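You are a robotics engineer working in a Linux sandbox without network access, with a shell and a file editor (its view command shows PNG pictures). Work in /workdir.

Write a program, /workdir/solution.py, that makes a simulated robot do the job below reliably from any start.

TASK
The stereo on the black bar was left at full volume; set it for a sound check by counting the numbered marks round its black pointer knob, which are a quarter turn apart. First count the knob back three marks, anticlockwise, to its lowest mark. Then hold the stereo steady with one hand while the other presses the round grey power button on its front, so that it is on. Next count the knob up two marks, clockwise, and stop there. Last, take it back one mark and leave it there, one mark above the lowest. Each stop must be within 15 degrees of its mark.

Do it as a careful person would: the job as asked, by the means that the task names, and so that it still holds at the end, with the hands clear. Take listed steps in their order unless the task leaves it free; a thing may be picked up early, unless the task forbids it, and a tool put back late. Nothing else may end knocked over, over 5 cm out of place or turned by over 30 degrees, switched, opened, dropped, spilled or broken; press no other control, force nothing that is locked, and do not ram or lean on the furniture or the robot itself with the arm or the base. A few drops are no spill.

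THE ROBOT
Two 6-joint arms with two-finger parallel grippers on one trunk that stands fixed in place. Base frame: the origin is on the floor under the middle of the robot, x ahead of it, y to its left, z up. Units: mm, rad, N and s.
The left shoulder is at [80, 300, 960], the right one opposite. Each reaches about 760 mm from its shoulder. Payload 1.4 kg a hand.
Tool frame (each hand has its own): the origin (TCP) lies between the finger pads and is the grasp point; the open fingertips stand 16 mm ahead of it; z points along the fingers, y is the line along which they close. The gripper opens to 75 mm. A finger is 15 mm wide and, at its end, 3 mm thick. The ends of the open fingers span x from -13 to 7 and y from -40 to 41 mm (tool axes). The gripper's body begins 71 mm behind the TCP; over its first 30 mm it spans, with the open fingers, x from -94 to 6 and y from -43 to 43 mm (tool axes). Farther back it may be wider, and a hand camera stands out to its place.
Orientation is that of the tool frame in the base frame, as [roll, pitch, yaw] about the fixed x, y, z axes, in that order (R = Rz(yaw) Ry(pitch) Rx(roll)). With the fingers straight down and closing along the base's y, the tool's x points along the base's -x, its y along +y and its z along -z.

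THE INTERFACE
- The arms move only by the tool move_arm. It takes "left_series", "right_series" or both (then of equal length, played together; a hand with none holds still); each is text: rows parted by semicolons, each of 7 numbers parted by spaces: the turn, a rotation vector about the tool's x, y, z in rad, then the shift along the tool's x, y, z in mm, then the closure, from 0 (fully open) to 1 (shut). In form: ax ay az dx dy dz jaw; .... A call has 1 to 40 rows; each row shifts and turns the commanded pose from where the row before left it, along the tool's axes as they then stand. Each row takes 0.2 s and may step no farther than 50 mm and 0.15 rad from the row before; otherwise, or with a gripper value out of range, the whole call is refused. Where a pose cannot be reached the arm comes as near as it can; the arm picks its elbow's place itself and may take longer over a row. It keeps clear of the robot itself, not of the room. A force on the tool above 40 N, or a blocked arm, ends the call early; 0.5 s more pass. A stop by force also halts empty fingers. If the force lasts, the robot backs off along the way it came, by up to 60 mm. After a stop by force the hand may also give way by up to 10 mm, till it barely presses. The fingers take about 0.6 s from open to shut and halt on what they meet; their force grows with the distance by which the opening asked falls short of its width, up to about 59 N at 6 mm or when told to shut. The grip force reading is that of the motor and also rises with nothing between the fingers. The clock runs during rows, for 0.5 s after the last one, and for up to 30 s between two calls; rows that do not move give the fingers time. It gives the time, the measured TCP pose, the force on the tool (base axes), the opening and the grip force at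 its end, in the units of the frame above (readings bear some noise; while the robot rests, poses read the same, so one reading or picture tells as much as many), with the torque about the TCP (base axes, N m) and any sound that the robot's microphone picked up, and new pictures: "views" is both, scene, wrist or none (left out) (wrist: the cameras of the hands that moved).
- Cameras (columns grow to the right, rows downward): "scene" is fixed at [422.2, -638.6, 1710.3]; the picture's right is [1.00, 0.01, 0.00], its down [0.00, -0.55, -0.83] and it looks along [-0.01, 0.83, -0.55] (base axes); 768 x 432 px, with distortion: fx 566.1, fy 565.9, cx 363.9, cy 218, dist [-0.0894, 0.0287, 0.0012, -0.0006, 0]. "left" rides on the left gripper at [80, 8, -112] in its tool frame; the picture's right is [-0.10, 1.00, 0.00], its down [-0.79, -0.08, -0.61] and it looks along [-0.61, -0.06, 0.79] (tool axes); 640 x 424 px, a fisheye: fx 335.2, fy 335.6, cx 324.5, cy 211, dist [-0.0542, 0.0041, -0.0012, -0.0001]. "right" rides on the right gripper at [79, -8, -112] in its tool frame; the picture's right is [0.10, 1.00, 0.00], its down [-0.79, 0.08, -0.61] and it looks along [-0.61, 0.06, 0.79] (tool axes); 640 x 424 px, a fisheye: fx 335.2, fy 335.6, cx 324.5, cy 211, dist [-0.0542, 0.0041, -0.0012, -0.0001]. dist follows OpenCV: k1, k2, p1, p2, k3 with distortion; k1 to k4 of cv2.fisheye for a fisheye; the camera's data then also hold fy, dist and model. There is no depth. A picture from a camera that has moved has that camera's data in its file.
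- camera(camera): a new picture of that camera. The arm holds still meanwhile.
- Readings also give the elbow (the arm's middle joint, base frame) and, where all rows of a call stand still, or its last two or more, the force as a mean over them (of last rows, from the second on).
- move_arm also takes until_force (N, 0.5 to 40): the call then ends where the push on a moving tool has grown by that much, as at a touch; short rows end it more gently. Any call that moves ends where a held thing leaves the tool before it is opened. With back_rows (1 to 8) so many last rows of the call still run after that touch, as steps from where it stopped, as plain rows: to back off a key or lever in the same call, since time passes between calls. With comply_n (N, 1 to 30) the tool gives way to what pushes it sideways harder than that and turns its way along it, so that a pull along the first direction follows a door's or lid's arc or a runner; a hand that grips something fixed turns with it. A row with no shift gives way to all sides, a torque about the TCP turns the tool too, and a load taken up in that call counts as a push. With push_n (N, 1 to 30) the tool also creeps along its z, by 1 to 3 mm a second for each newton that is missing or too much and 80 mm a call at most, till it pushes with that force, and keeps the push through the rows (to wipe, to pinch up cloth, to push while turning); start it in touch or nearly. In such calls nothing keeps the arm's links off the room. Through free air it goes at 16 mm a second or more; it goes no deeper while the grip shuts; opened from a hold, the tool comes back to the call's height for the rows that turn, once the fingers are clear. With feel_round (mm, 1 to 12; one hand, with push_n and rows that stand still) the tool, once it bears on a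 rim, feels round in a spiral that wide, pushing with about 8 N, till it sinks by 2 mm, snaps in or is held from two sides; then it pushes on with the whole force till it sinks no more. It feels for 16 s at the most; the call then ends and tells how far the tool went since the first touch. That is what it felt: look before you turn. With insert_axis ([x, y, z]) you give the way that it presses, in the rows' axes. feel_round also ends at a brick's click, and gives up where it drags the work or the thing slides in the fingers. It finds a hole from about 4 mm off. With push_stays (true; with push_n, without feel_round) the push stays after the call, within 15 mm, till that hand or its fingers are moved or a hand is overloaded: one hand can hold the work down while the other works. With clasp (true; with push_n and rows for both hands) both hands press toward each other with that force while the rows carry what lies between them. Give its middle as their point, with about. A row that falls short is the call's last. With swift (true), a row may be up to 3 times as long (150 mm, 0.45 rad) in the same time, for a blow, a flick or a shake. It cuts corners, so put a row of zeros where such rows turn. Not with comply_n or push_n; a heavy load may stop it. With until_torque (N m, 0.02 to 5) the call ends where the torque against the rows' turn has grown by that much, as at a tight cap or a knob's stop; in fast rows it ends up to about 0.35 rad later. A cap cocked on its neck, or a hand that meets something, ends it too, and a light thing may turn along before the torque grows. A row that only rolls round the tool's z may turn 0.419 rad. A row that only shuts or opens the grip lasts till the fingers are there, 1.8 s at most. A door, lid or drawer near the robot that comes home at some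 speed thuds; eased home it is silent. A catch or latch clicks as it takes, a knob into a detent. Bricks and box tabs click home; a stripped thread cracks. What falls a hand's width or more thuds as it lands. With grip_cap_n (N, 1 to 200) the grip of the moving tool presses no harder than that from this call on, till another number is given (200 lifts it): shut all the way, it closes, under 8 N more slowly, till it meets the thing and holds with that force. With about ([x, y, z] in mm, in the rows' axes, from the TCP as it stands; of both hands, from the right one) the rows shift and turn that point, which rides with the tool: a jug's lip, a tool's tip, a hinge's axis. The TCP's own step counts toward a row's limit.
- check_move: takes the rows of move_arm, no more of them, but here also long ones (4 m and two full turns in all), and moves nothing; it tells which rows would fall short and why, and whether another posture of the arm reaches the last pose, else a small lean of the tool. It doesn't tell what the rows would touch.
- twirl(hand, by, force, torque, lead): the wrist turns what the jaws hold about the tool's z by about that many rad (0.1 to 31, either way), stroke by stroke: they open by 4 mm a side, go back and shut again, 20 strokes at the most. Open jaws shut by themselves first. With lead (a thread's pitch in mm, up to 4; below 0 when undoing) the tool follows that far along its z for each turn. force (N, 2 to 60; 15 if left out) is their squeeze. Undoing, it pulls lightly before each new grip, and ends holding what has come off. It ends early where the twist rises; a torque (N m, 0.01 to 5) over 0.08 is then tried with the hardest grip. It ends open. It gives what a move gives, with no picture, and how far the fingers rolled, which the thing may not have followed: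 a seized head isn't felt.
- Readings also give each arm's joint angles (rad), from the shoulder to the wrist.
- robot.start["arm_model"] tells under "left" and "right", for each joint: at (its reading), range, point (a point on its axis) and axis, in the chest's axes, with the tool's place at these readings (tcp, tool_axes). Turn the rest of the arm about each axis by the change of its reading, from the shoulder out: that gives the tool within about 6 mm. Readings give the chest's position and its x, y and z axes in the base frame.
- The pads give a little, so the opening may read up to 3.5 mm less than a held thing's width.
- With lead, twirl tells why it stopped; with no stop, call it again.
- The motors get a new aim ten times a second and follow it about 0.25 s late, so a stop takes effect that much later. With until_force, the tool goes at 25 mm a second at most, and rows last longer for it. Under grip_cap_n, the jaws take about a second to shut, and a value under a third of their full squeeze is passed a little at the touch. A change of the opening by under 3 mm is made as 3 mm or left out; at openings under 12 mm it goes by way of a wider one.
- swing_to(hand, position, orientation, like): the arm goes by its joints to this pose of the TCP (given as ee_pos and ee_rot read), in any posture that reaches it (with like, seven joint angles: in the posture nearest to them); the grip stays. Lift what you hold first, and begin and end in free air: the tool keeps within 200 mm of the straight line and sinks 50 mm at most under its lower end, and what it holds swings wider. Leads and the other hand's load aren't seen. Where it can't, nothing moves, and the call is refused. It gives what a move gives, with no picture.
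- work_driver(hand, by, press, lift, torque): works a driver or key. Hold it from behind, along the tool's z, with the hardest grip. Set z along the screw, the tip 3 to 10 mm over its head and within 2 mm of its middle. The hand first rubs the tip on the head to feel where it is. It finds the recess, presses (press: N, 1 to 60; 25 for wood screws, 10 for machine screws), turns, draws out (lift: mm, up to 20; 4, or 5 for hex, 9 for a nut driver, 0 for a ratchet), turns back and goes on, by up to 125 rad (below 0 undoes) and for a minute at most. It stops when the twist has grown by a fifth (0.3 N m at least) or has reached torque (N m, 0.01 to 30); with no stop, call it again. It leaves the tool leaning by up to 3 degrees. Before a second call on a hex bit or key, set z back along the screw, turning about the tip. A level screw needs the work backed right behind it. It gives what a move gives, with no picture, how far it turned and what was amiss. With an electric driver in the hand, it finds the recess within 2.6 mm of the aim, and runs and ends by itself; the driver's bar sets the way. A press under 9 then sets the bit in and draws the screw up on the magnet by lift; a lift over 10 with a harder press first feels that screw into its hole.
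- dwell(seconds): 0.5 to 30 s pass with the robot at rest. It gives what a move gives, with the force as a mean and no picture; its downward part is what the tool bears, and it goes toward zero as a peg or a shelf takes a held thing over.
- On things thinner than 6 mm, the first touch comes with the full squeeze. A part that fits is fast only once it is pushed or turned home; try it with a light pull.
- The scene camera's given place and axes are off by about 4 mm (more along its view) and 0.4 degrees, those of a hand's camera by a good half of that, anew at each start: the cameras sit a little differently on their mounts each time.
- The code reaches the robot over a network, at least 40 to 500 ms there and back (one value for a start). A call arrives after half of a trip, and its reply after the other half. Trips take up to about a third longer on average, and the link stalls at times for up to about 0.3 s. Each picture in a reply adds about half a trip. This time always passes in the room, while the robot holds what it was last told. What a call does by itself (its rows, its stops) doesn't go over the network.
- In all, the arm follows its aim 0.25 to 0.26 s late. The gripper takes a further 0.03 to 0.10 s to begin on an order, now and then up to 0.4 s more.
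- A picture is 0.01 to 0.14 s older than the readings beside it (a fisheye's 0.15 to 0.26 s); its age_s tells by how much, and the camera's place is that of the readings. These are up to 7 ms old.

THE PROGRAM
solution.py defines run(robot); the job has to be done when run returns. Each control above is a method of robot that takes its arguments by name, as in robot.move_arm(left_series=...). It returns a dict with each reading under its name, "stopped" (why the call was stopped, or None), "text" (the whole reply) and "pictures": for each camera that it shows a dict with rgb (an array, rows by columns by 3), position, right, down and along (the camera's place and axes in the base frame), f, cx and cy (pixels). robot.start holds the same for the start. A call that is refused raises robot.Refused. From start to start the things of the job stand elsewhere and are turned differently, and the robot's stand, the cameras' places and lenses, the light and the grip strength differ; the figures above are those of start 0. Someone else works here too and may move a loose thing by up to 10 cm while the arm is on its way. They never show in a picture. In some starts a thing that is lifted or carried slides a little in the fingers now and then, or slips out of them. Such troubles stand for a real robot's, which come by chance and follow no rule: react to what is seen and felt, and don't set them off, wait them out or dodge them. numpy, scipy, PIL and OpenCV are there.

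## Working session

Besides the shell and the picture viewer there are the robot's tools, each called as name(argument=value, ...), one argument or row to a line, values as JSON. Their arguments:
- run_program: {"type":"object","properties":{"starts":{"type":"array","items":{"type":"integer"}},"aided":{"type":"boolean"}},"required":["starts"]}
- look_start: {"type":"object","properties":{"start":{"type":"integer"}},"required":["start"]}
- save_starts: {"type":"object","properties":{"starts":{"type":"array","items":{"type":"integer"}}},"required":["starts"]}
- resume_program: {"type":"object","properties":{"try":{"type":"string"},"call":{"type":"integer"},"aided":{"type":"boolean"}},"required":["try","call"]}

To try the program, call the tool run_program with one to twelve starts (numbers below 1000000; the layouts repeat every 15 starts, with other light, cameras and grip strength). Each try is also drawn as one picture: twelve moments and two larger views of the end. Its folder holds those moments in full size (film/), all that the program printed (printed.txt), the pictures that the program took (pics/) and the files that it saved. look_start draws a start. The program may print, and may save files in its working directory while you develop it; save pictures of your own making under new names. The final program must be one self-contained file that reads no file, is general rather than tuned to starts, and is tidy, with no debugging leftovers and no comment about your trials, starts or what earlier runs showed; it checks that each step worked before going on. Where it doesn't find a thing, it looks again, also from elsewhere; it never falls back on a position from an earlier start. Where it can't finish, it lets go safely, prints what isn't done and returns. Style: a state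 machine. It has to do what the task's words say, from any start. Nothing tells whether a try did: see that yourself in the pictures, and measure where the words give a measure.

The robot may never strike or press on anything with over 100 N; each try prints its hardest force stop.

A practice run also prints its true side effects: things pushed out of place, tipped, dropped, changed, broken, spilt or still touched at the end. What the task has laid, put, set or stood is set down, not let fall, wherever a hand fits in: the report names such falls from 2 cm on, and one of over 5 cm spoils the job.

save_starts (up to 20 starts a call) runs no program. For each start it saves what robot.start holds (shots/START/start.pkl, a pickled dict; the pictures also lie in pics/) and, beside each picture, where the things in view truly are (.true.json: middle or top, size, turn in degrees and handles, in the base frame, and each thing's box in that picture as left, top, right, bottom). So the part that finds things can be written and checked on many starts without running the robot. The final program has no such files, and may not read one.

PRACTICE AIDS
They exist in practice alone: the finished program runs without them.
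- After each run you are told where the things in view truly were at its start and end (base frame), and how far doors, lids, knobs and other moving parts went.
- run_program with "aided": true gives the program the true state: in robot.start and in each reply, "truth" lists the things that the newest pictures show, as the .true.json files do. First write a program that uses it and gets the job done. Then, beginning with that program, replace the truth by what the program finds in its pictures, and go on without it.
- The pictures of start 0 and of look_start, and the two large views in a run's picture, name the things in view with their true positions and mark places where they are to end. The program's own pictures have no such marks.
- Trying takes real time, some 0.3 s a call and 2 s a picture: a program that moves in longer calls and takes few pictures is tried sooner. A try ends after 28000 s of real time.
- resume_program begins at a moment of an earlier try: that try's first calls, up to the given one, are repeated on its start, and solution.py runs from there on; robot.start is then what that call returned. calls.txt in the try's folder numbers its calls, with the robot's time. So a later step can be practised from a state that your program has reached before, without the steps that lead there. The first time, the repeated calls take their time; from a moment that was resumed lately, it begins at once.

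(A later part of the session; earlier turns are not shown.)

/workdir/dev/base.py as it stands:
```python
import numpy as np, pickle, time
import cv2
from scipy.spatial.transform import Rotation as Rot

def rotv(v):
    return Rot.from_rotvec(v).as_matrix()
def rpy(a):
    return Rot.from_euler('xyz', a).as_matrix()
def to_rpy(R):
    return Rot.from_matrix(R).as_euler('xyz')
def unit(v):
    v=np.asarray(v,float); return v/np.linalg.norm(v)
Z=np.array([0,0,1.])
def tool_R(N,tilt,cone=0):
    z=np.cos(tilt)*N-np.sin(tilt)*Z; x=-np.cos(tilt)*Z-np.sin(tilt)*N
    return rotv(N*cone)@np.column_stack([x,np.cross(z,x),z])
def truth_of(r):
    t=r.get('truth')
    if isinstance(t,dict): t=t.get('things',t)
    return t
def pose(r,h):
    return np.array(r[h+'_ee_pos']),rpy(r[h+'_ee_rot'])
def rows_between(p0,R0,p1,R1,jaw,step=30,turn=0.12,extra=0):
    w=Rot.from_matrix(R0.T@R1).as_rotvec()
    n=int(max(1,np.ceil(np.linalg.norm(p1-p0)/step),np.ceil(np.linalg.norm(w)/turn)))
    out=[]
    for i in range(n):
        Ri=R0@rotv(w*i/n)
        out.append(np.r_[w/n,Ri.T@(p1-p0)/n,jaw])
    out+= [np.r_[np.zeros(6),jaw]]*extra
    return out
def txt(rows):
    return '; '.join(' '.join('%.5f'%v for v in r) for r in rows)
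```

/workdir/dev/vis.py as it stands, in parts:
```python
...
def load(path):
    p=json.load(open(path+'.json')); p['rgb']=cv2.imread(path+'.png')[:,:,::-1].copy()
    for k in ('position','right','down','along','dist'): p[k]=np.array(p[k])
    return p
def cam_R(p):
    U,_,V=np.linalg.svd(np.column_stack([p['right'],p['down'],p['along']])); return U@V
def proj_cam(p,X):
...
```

View /workdir/dev/z.png

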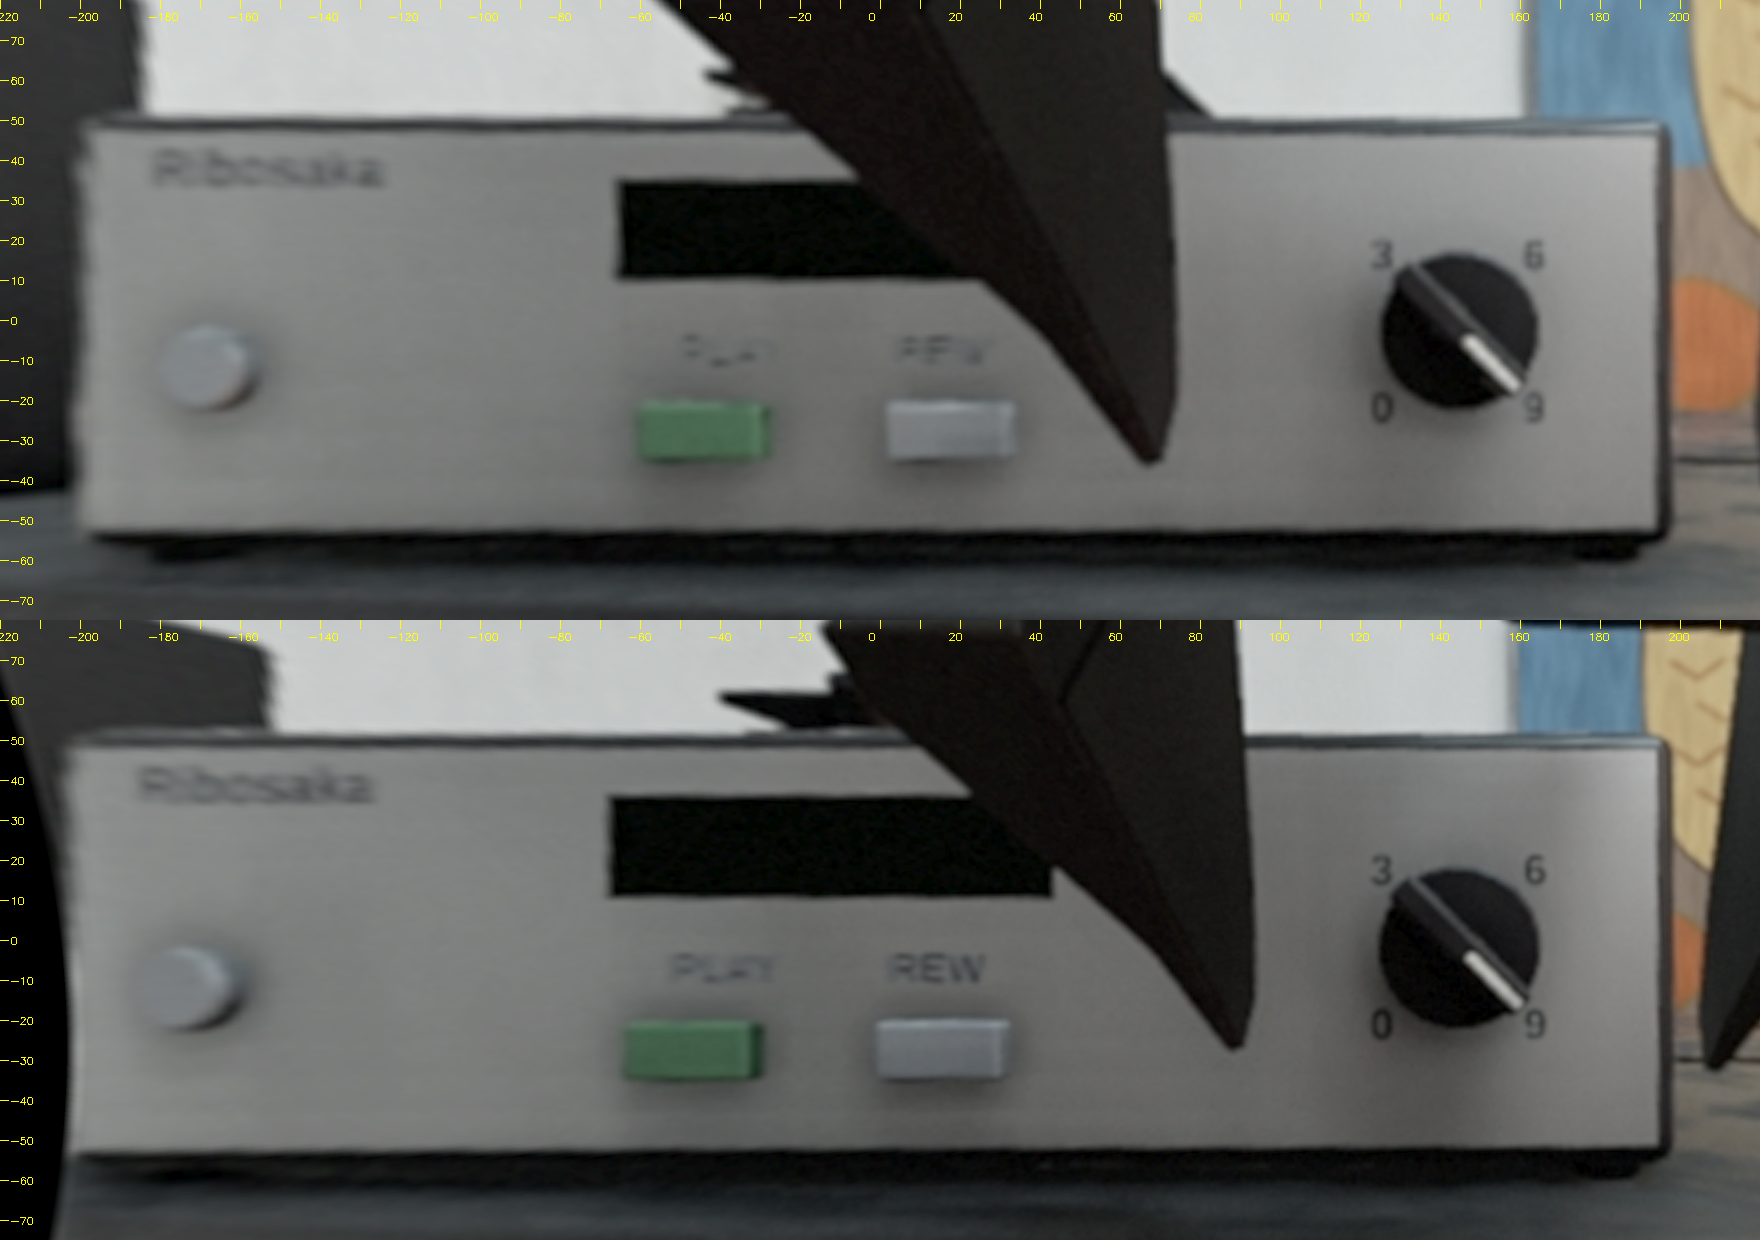

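```bash
cd /workdir; cat dev/base.py > solution.py; cat >> solution.py <<'EOF'
def run(robot):
    r=robot.start
    T=truth_of(r)
    T={t['name']:t for t in T}
    k=T['stereo volume knob']; N=unit(k['axis']); K=np.array(k['pivot']); U=np.cross(N,Z)
    B=K-305*U-10*Z
    log=[]
    def show(tag,r,h='right'):
        print(tag,r['clock'],r[h+'_ee_pos'],r[h+'_ee_rot'],r[h+'_joint angles'],r[h+'_width'],r[h+'_wrist_force'],r[h+'_moment'],r['stopped'])
    def ready(h):
        y=300 if h=='left' else -300
        r=robot.swing_to(hand=h,position=[300,y,1100],orientation=list(to_rpy(tool_R(np.array([1.,0,0]),0.8))))
    ready('left'); ready('right')
    def view(h,p,R,jaws=(0,)):
        try:
            r=robot.swing_to(hand=h,position=list(p),orientation=list(to_rpy(R)))
        except robot.Refused as e:
            print('refused',e); return
        for j in jaws:
            r=robot.move_arm(**{h+'_series':txt([np.r_[np.zeros(6),j]]*3)},views='wrist'); show(len(log),r,h)
            r['hand']=h; log.append(r)
    view('right',K-N*100,tool_R(N,0.6))
    view('right',K-N*45-U*55+Z*-10,tool_R(N,0.6),(0,0.25,0.5,0.75,1,0))
    view('right',K-N*70,tool_R(N,0.6))
    view('right',K-N*50+U*25,tool_R(rotv(Z*0.7)@N,0.6))
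    view('right',K-N*50+U*50,tool_R(rotv(Z*1.0)@N,0.6))
    view('right',K-N*70,tool_R(N,0.6))
    view('right',K-N*50-U*20,tool_R(rotv(-Z*0.6)@N,0.5))
    view('right',K-N*50+Z*40,tool_R(N,0.8))
    view('right',K-N*50,tool_R(N,0.1,1.57))
    view('right',K-N*50,tool_R(N,0.1,0.7))
    view('right',K-N*50,tool_R(N,0.1,-0.7))
    view('right',K-N*50,tool_R(N,0.1,-1.57))
    view('right',K-N*120,tool_R(N,0.6))
    ready('right')
    view('left',B-N*120,tool_R(N,0.6))
    view('left',B-N*45+U*45-10*Z,tool_R(N,0.6),(0,0.25,0.5,0.75,1,0))
    view('left',B-N*40,tool_R(N,0.6),(0,1))
    view('left',B-N*40,tool_R(N,0.3),(1,0))
    view('left',B-N*50-U*30,tool_R(rotv(-Z*0.7)@N,0.5))
    view('left',B-N*120,tool_R(N,0.6))
    pickle.dump(log,open('log.pkl','wb'))
EOF
```

```text
(no output)
```

run_program(
  starts=[19],
  aided=true,
)

```text
start 19: the program ran to its end; ended at 74 s after 51 calls; force stops 0; side effects: none; picture: runs/003_start19/film.png
truly, at the start (base frame, mm): stereo volume knob middle [621.0, -126.0, 1095.0], turned to 270.0 degrees (shut 0.0, open 270.0); stereo middle [741.0, 34.0, 1097.0], turned -83.0 degrees; stereo power button middle [589.0, 177.0, 1085.0], slid to -0.0 (shut 0.0, open 3.0); stereo play button middle [603.0, 58.0, 1070.0], slid to -0.0 (shut 0.0, open 3.0); stereo rewind button middle [611.0, -2.0, 1070.0], slid to -0.0 (shut 0.0, open 3.0); loudspeaker middle [670.0, 500.0, 1135.0], turned -90.0 degrees
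truly, at the end (base frame, mm): stereo volume knob middle [621.0, -126.0, 1095.0], turned to 270.0 degrees (shut 0.0, open 270.0); stereo middle [741.0, 34.0, 1097.0], turned -83.0 degrees; stereo power button middle [589.0, 177.0, 1085.0], slid to -0.0 (shut 0.0, open 3.0); stereo play button middle [603.0, 58.0, 1070.0], slid to -0.0 (shut 0.0, open 3.0); stereo rewind button middle [611.0, -2.0, 1070.0], slid to -0.0 (shut 0.0, open 3.0); stereo tape lid middle [686.0, 27.0, 1167.0], turned to -0.0 degrees (shut 0.0, open 100.0); loudspeaker middle [670.0, 500.0, 1135.0], turned -90.0 degrees; speaker lead middle [863.0, 350.0, 1055.0]; round speaker middle [660.0, 500.0, 1305.0], turned -40.0 degrees
truly, parts that move: stereo volume knob turns from 0 (shut) to 270 (open) degrees: 270 at the start, 270 to 270 on the way, 270 at the end; stereo power button slides from 0 (shut) to 3 (open) mm: -0 at the start, -0 to -0 on the way, -0 at the end; stereo play button slides from 0 (shut) to 3 (open) mm: -0 at the start, -0 to -0 on the way, -0 at the end; stereo rewind button slides from 0 (shut) to 3 (open) mm: -0 at the start, -0 to -0 on the way, -0 at the end; stereo tape lid turns from 0 (shut) to 100 (open) degrees: -0 at the start, -0 to -0 on the way, -0 at the end
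 [1.716, 0.86, 1.87] [0.293, 0.185, 0.0, 1.939, -0.459, 1.674, 0.716] 74.9 [0.8, -1.6, -2.5] [0.06, -0.07, 0.03] None
13 38.0 [577.9, -131.6, 1094.8] [-1.688, 0.869, -1.604] [0.487, 0.243, 0.0, 1.847, -0.436, 2.002, -0.663] 74.9 [-3.4, -2.2, -1.3] [0.04, 0.01, 0.05] None
14 40.8 [579.9, -131.8, 1102.1] [-1.557, 0.012, -1.546] [0.532, 0.34, 0.0, 1.92, -0.705, 2.079, -1.566] 74.9 [0.4, -0.2, 2.5] [0.0, 0.06, -0.02] None
15 43.9 [511.0, -138.0, 1086.9] [-3.13, 0.96, -3.011] [0.414, 0.166, 0.0, 1.478, 0.559, 1.813, 0.166] 74.9 [-0.7, 0.3, -1.4] [0.0, -0.04, -0.02] None
16 48.2 [470.3, 165.1, 1082.0] [3.126, 0.96, -3.038] [0.461, 0.033, 0.0, 1.63, 0.606, 2.039, 0.351] 74.9 [-1.9, 1.0, -2.3] [0.03, 0.09, -0.07] None
17 51.0 [548.4, 128.7, 1074.6] [3.134, 0.965, -3.021] [0.457, 0.372, 0.0, 1.253, 0.639, 2.042, 0.356] 74.9 [-4.6, 2.2, -2.8] [0.03, -0.01, 0.09] None
18 52.6 [548.8, 128.1, 1074.3] [3.14, 0.964, -3.023] [0.456, 0.374, 0.0, 1.251, 0.637, 2.035, 0.354] 56.2 [-5.6, 2.3, -2.7] [-0.01, 0.06, 0.04] None
19 54.3 [550.4, 127.5, 1075.5] [-3.138, 0.969, -3.017] [0.456, 0.377, 0.0, 1.246, 0.634, 2.035, 0.354] 37.8 [-4.3, 1.1, -2.5] [-0.03, 0.0, 0.04] None
20 56.0 [551.0, 127.6, 1076.5] [-3.135, 0.97, -3.016] [0.456, 0.377, 0.0, 1.243, 0.634, 2.035, 0.354] 19.1 [-5.9, 1.6, -1.8] [0.0, -0.01, 0.03] None
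21 57.7 [551.2, 127.4, 1076.7] [-3.133, 0.972, -3.014] [0.456, 0.377, 0.0, 1.243, 0.632, 2.035, 0.354] 0.0 [-0.4, 0.1, -0.3] [0.01, 0.01, 0.0] None
22 59.6 [552.0, 127.3, 1076.8] [-3.133, 0.972, -3.014] [0.456, 0.379, 0.0, 1.241, 0.632, 2.035, 0.354] 74.9 [-0.1, 0.0, 0.1] [0.02, 0.05, 0.01] None
23 62.1 [553.6, 173.0, 1080.6] [3.14, 0.96, -3.016] [0.353, 0.318, 0.0, 1.306, 0.614, 1.958, 0.29] 74.9 [4.3, -2.8, 1.2] [-0.04, 0.0, 0.05] None
24 64.0 [553.0, 172.9, 1080.9] [3.133, 0.962, -3.025] [0.354, 0.316, 0.0, 1.307, 0.614, 1.962, 0.284] 0.0 [3.6, -1.0, 1.7] [0.01, 0.05, 0.0] None
25 66.7 [555.4, 172.6, 1083.1] [-3.133, 1.262, -3.016] [0.389, 0.147, 0.0, 1.744, 0.03, 2.051, 0.169] 0.0 [4.1, -0.8, 2.2] [-0.04, 0.0, 0.0] None
26 68.6 [554.4, 172.6, 1081.3] [3.14, 1.262, -3.028] [0.389, 0.145, 0.0, 1.756, 0.021, 2.051, 0.166] 74.9 [0.9, -0.8, 0.3] [-0.01, 0.0, -0.03] None
27 71.3 [538.4, 201.5, 1082.0] [-3.138, 1.067, 2.569] [0.082, 0.157, 0.0, 1.578, 0.396, 1.143, -0.253] 74.9 [-2.7, -0.4, -1.4] [-0.02, 0.0, 0.05] None
28 74.1 [475.8, 162.1, 1083.9] [3.14, 0.976, -3.028] [0.463, 0.045, 0.0, 1.621, 0.583, 2.04, 0.349] 74.9 [1.7, -0.1, 0.0] [-0.06, -0.06, -0.06] None
```

```bash
cd /workdir; cat > dev/mont.py <<'EOF'
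import sys,pickle,cv2,numpy as np
log=pickle.load(open(sys.argv[1],'rb'))
ids=[int(a) for a in sys.argv[3:]]
ims=[]
for i in ids:
    r=log[i]; im=r['pictures'][r['hand']]['rgb'][::-1,::-1,::-1]
    im=(255*(im/255.)**0.7).astype(np.uint8); cv2.putText(im,str(i),(10,30),0,1,(0,255,255),2); ims.append(im)
while len(ims)%3: ims.append(ims[0]*0)
cv2.imwrite(sys.argv[2],np.vstack([np.hstack(ims[i:i+3]) for i in range(0,len(ims),3)]))
EOF
python3 dev/mont.py runs/003_start19/log.pkl dev/z.png 1 3 5 8 9 10 11 12 13; python3 dev/mont.py runs/003_start19/log.pkl dev/z2.png 14 16 17 19 21 23 24 25 27
```

```text
(no output)
```

View /workdir/dev/z.png

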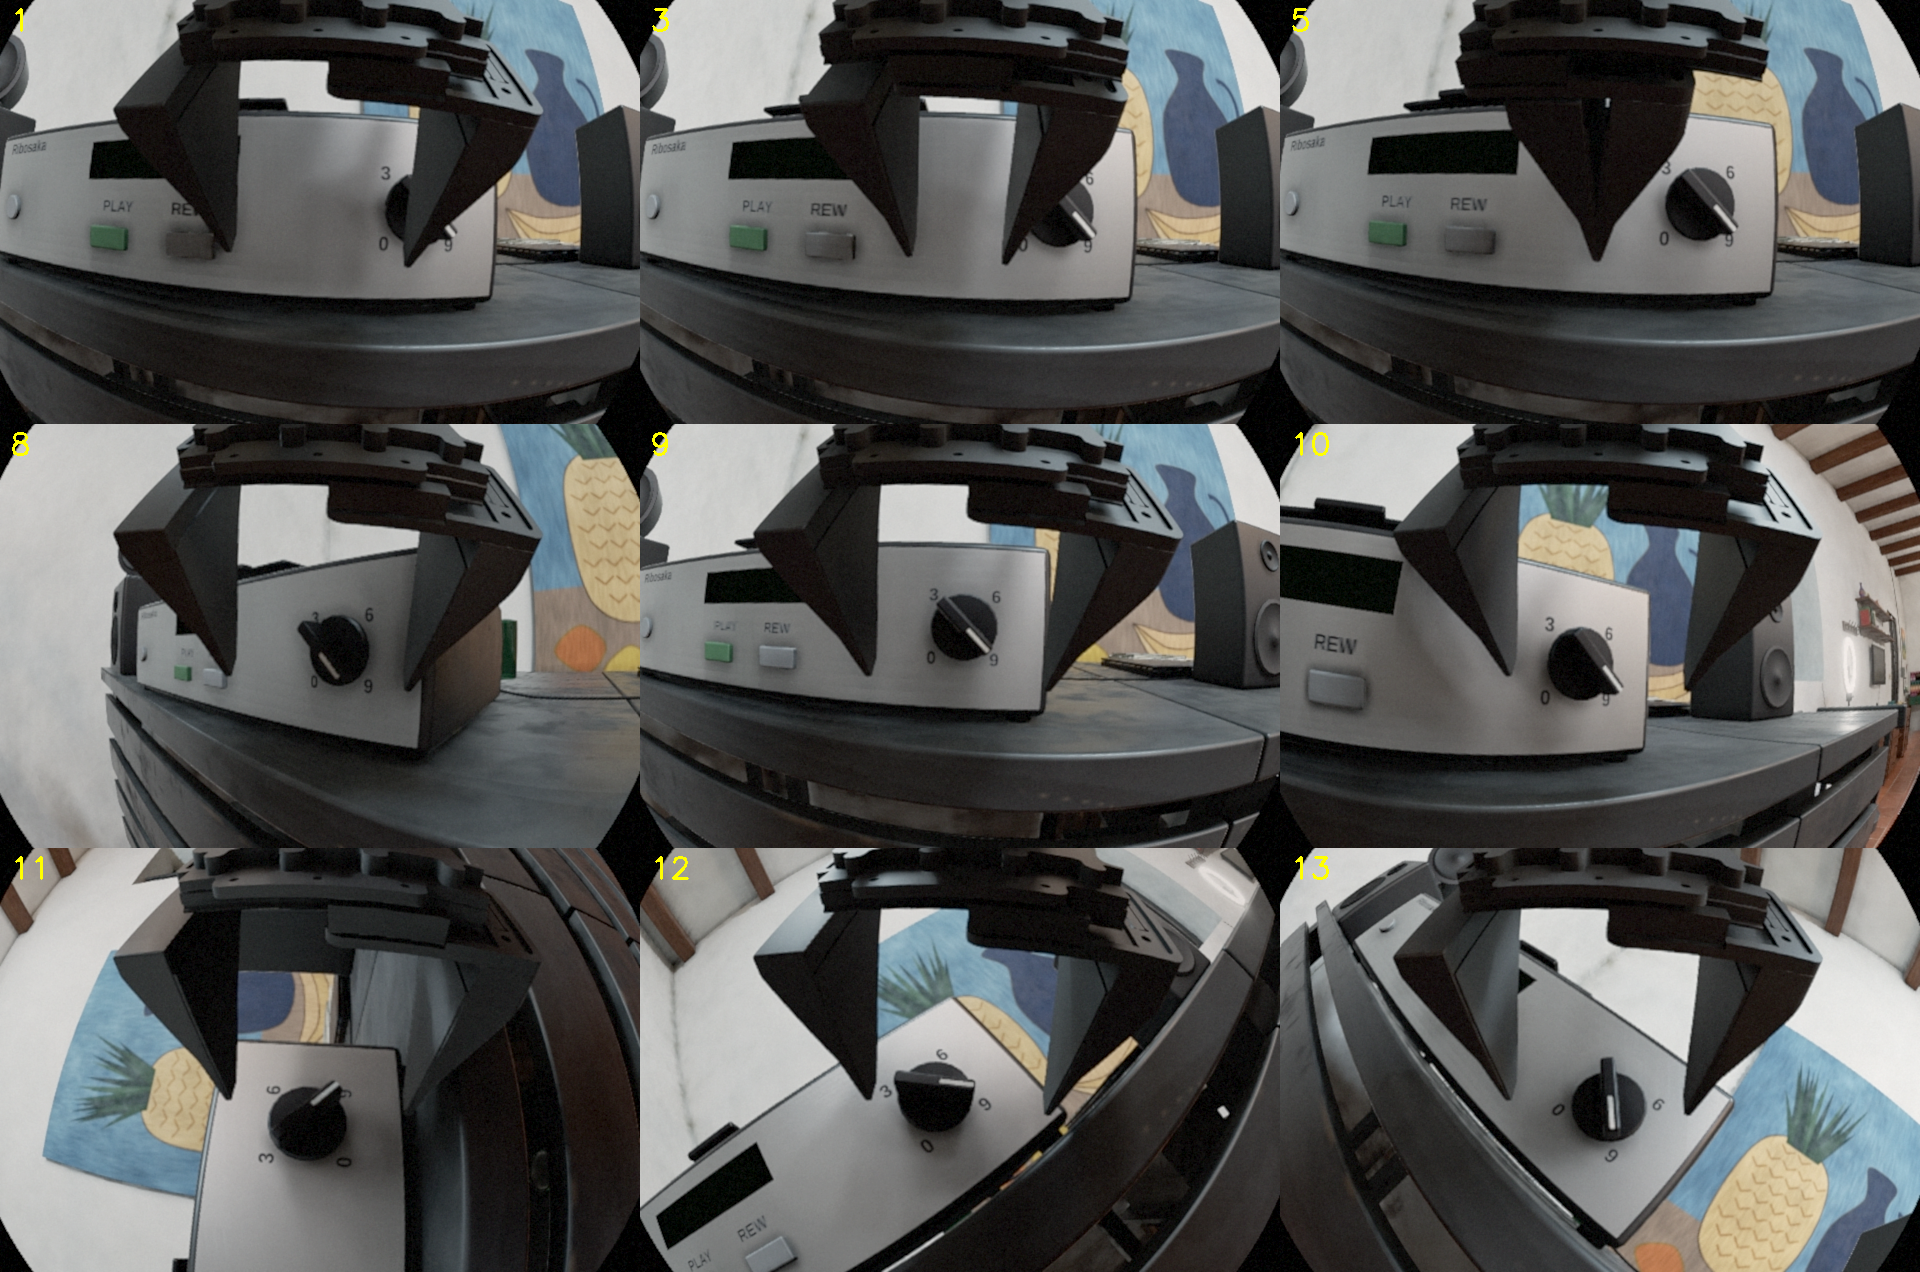

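View /workdir/dev/z2.png

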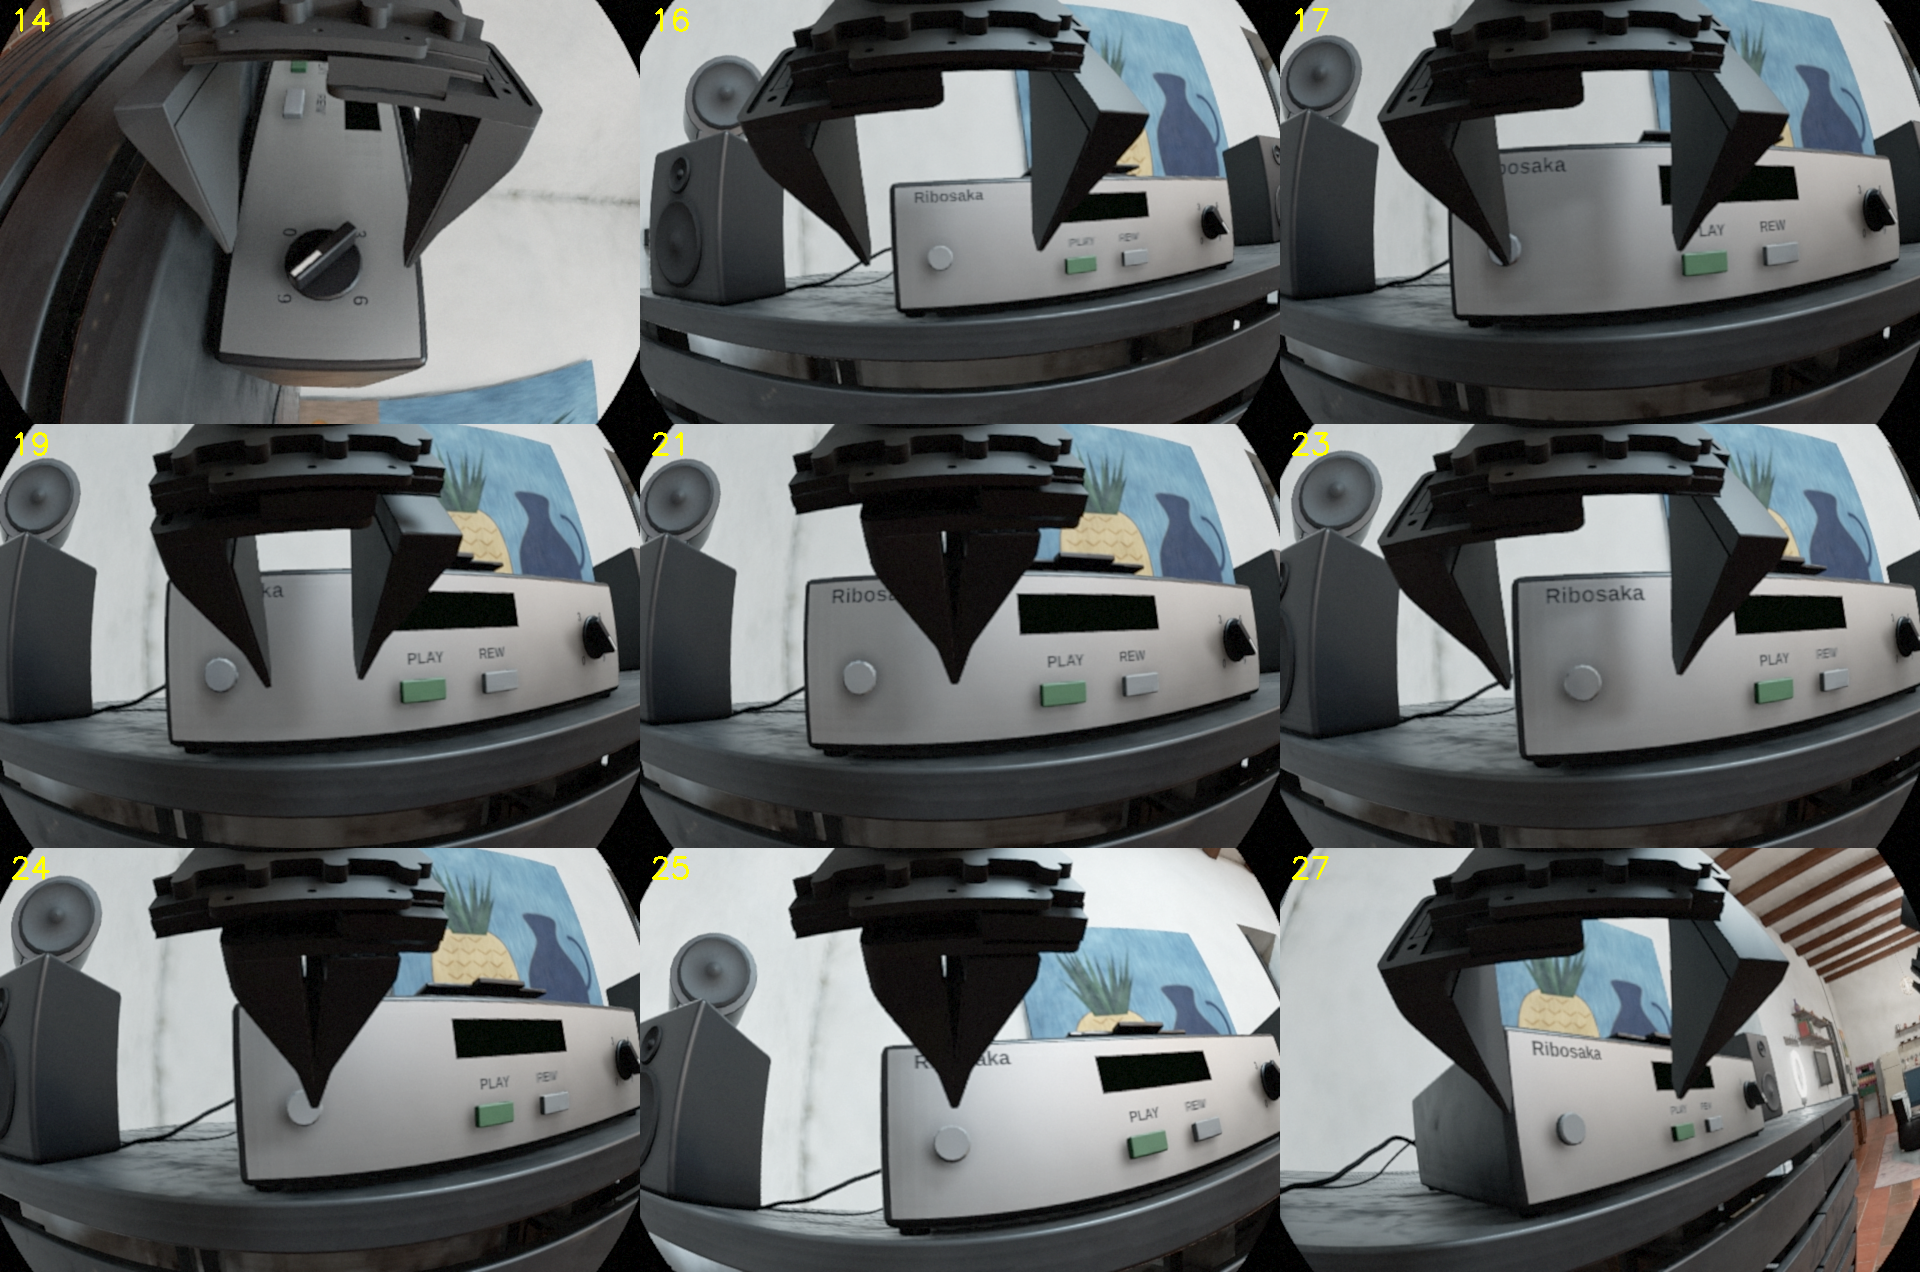

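```bash
cd /workdir; cat > dev/t2.py <<'EOF'
import sys,pickle; sys.path.insert(0,'dev')
from vis import *
log=pickle.load(open('runs/003_start19/log.pkl','rb'))
ims=[]
for i in (1,3,5):
    im=log[i]['pictures']['right']['rgb'][::-1,::-1,::-1][0:290,100:560]
    im=(255*(im/255.)**0.5).astype(np.uint8); im=cv2.resize(im,None,fx=2,fy=2,interpolation=cv2.INTER_CUBIC)
    for x in range(100,560,20): cv2.line(im,((x-100)*2,570),((x-100)*2,580),(0,255,255)); cv2.putText(im,str(x),((x-100)*2-10,565),0,0.35,(0,255,255))
    for y in range(0,290,20): cv2.line(im,(0,y*2),(10,y*2),(0,255,255)); cv2.putText(im,str(y),(12,y*2+4),0,0.35,(0,255,255))
    ims.append(im)
k=[]
for i in (8,12):
    im=log[i]['pictures']['right']['rgb'][::-1,::-1,::-1]
    c=(335,228) if i==8 else (295,248)
    im=im[c[1]-58:c[1]+58,c[0]-46:c[0]+46]
    k.append(cv2.resize((255*(im/255.)**0.5).astype(np.uint8),None,fx=5,fy=5,interpolation=cv2.INTER_CUBIC))
ims.append(np.hstack(k))
cv2.imwrite('dev/z.png',np.vstack([np.hstack(ims[:2]),np.hstack(ims[2:])]))
for i in (1,17):
    r=log[i]; h=r['hand']; p=r['pictures'][h]
    R=Rot.from_euler('xyz',r[h+'_ee_rot']).as_matrix()
    print(R.T@(p['position']-r[h+'_ee_pos']),(R.T@cam_R(p)).T.round(3),p['f'],p['cx'],p['cy'],p['dist'])
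EOF
python3 dev/t2.py
```

```text
[  79.4383196    -8.28431244 -112.10211214] [[ 0.096  0.995  0.001]
 [-0.787  0.077 -0.612]
 [-0.609  0.059  0.791]] 335.2 324.5 211.0 [-0.0542  0.0041 -0.0012 -0.0001]
[  78.92652755    7.77213147 -110.90237699] [[-0.099  0.995  0.002]
 [-0.786 -0.077 -0.613]
 [-0.61  -0.062  0.79 ]] 335.2 324.5 211.0 [-0.0542  0.0041 -0.0012 -0.0001]
```

View /workdir/dev/z.png

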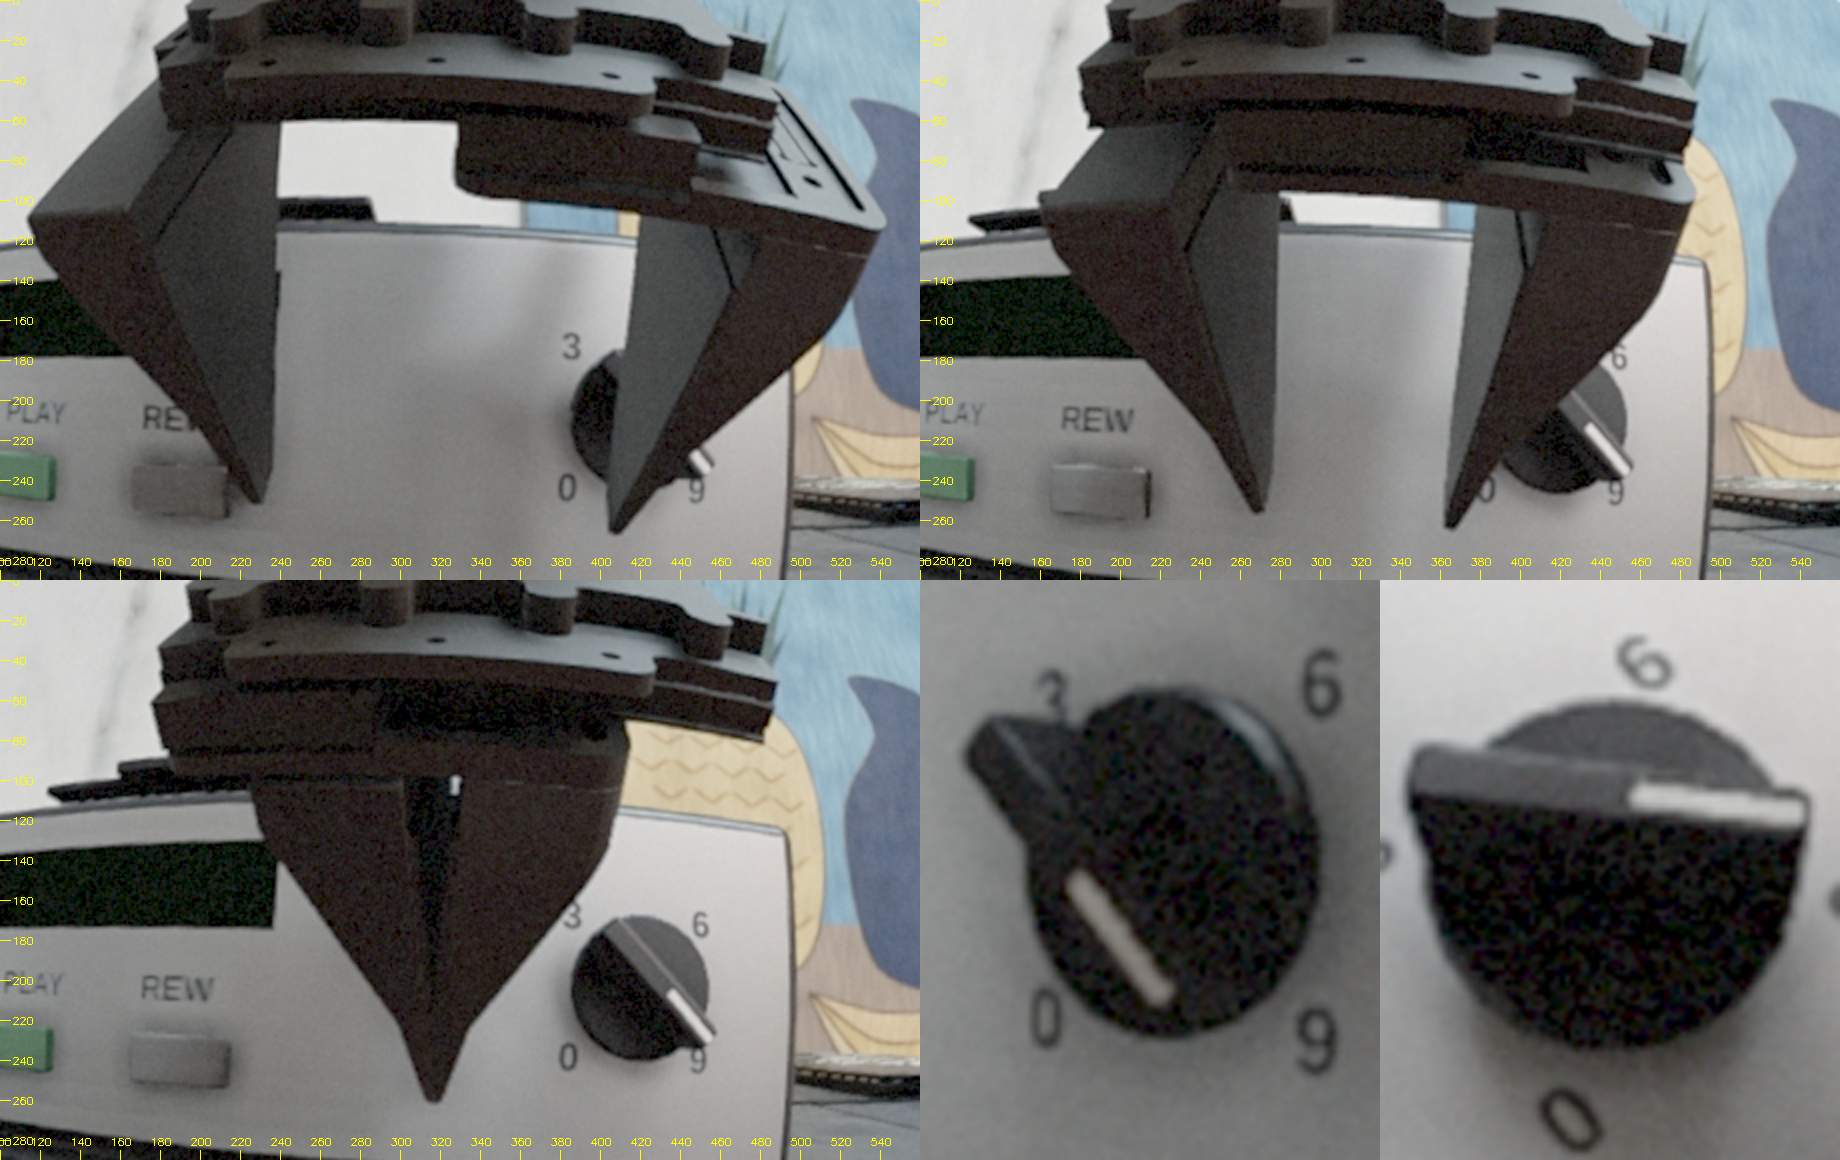

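```bash
cd /workdir; cat > dev/t3.py <<'EOF'
import sys,pickle; sys.path.insert(0,'dev')
from vis import *
from scipy.optimize import least_squares
log=pickle.load(open('runs/003_start19/log.pkl','rb'))
r=log[1]; h='right'; p=r['pictures'][h]
R=Rot.from_euler('xyz',r[h+'_ee_rot']).as_matrix(); c=R.T@(p['position']-r[h+'_ee_pos']); C=R.T@cam_R(p)
W=[74.9,37.8,0]
obs={'Ltip':(1,[(229,251),(269,256),(315,260)]),'Rtip':(-1,[(408,267),(365,263),(318,260)]),
'Lknee':(1,[(236,233),(277,237),None]),'Rknee':(-1,[(404,250),(362,245),None]),
'Lout':(1,[(114,109),(163,103),(226,104)]),'Rout':(-1,[(542,110),(485,100),(414,82)]),
'Lout2':(1,[(120,128),(169,127),(234,130)]),'Rout2':(-1,[(518,158),(468,152),(404,132)]),
'Lin':(1,[(165,108),(228,104),(301,102)]),'Rin':(-1,[(478,120),(415,111),(333,103)]),
'Lwaist':(1,[(208,218),(250,219),(299,221)]),'Rwaist':(-1,[(438,233),(390,228),(335,223)]),
}
for n,(sg,P) in obs.items():
    def f(x):
        return np.concatenate([np.array([639,423])-proj_cam(p,(x+[0,sg*w/2,0]-c)@C)-q for w,q in zip(W,P) if q])
    s=least_squares(f,np.zeros(3)); print(n,s.x.round(1),np.abs(s.fun).max().round(1))
EOF
python3 dev/t3.py
```

```text
Ltip [10.8 -1.7  9.6] 1.0
Rtip [12.4 -3.4  6.8] 0.8
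Lknee [ 2.2 -3.6  7.8] 0.1
Rknee [ 3.  -2.3  8.3] 1.1
Lout [ 11.5  20.9 -66.4] 1.8
Rout [ 10.6 -24.9 -74.2] 3.2
Lout2 [ 15.1  18.6 -61. ] 2.4
Rout2 [  9.1 -25.8 -55.9] 6.9
Lin [ 11.9   1.5 -66.4] 2.7
Rin [ 11.8  -6.6 -67.4] 3.1
Lwaist [ 5.   5.1 -7.6] 2.5
Rwaist [ 11.6  -9.  -18. ] 1.3
```

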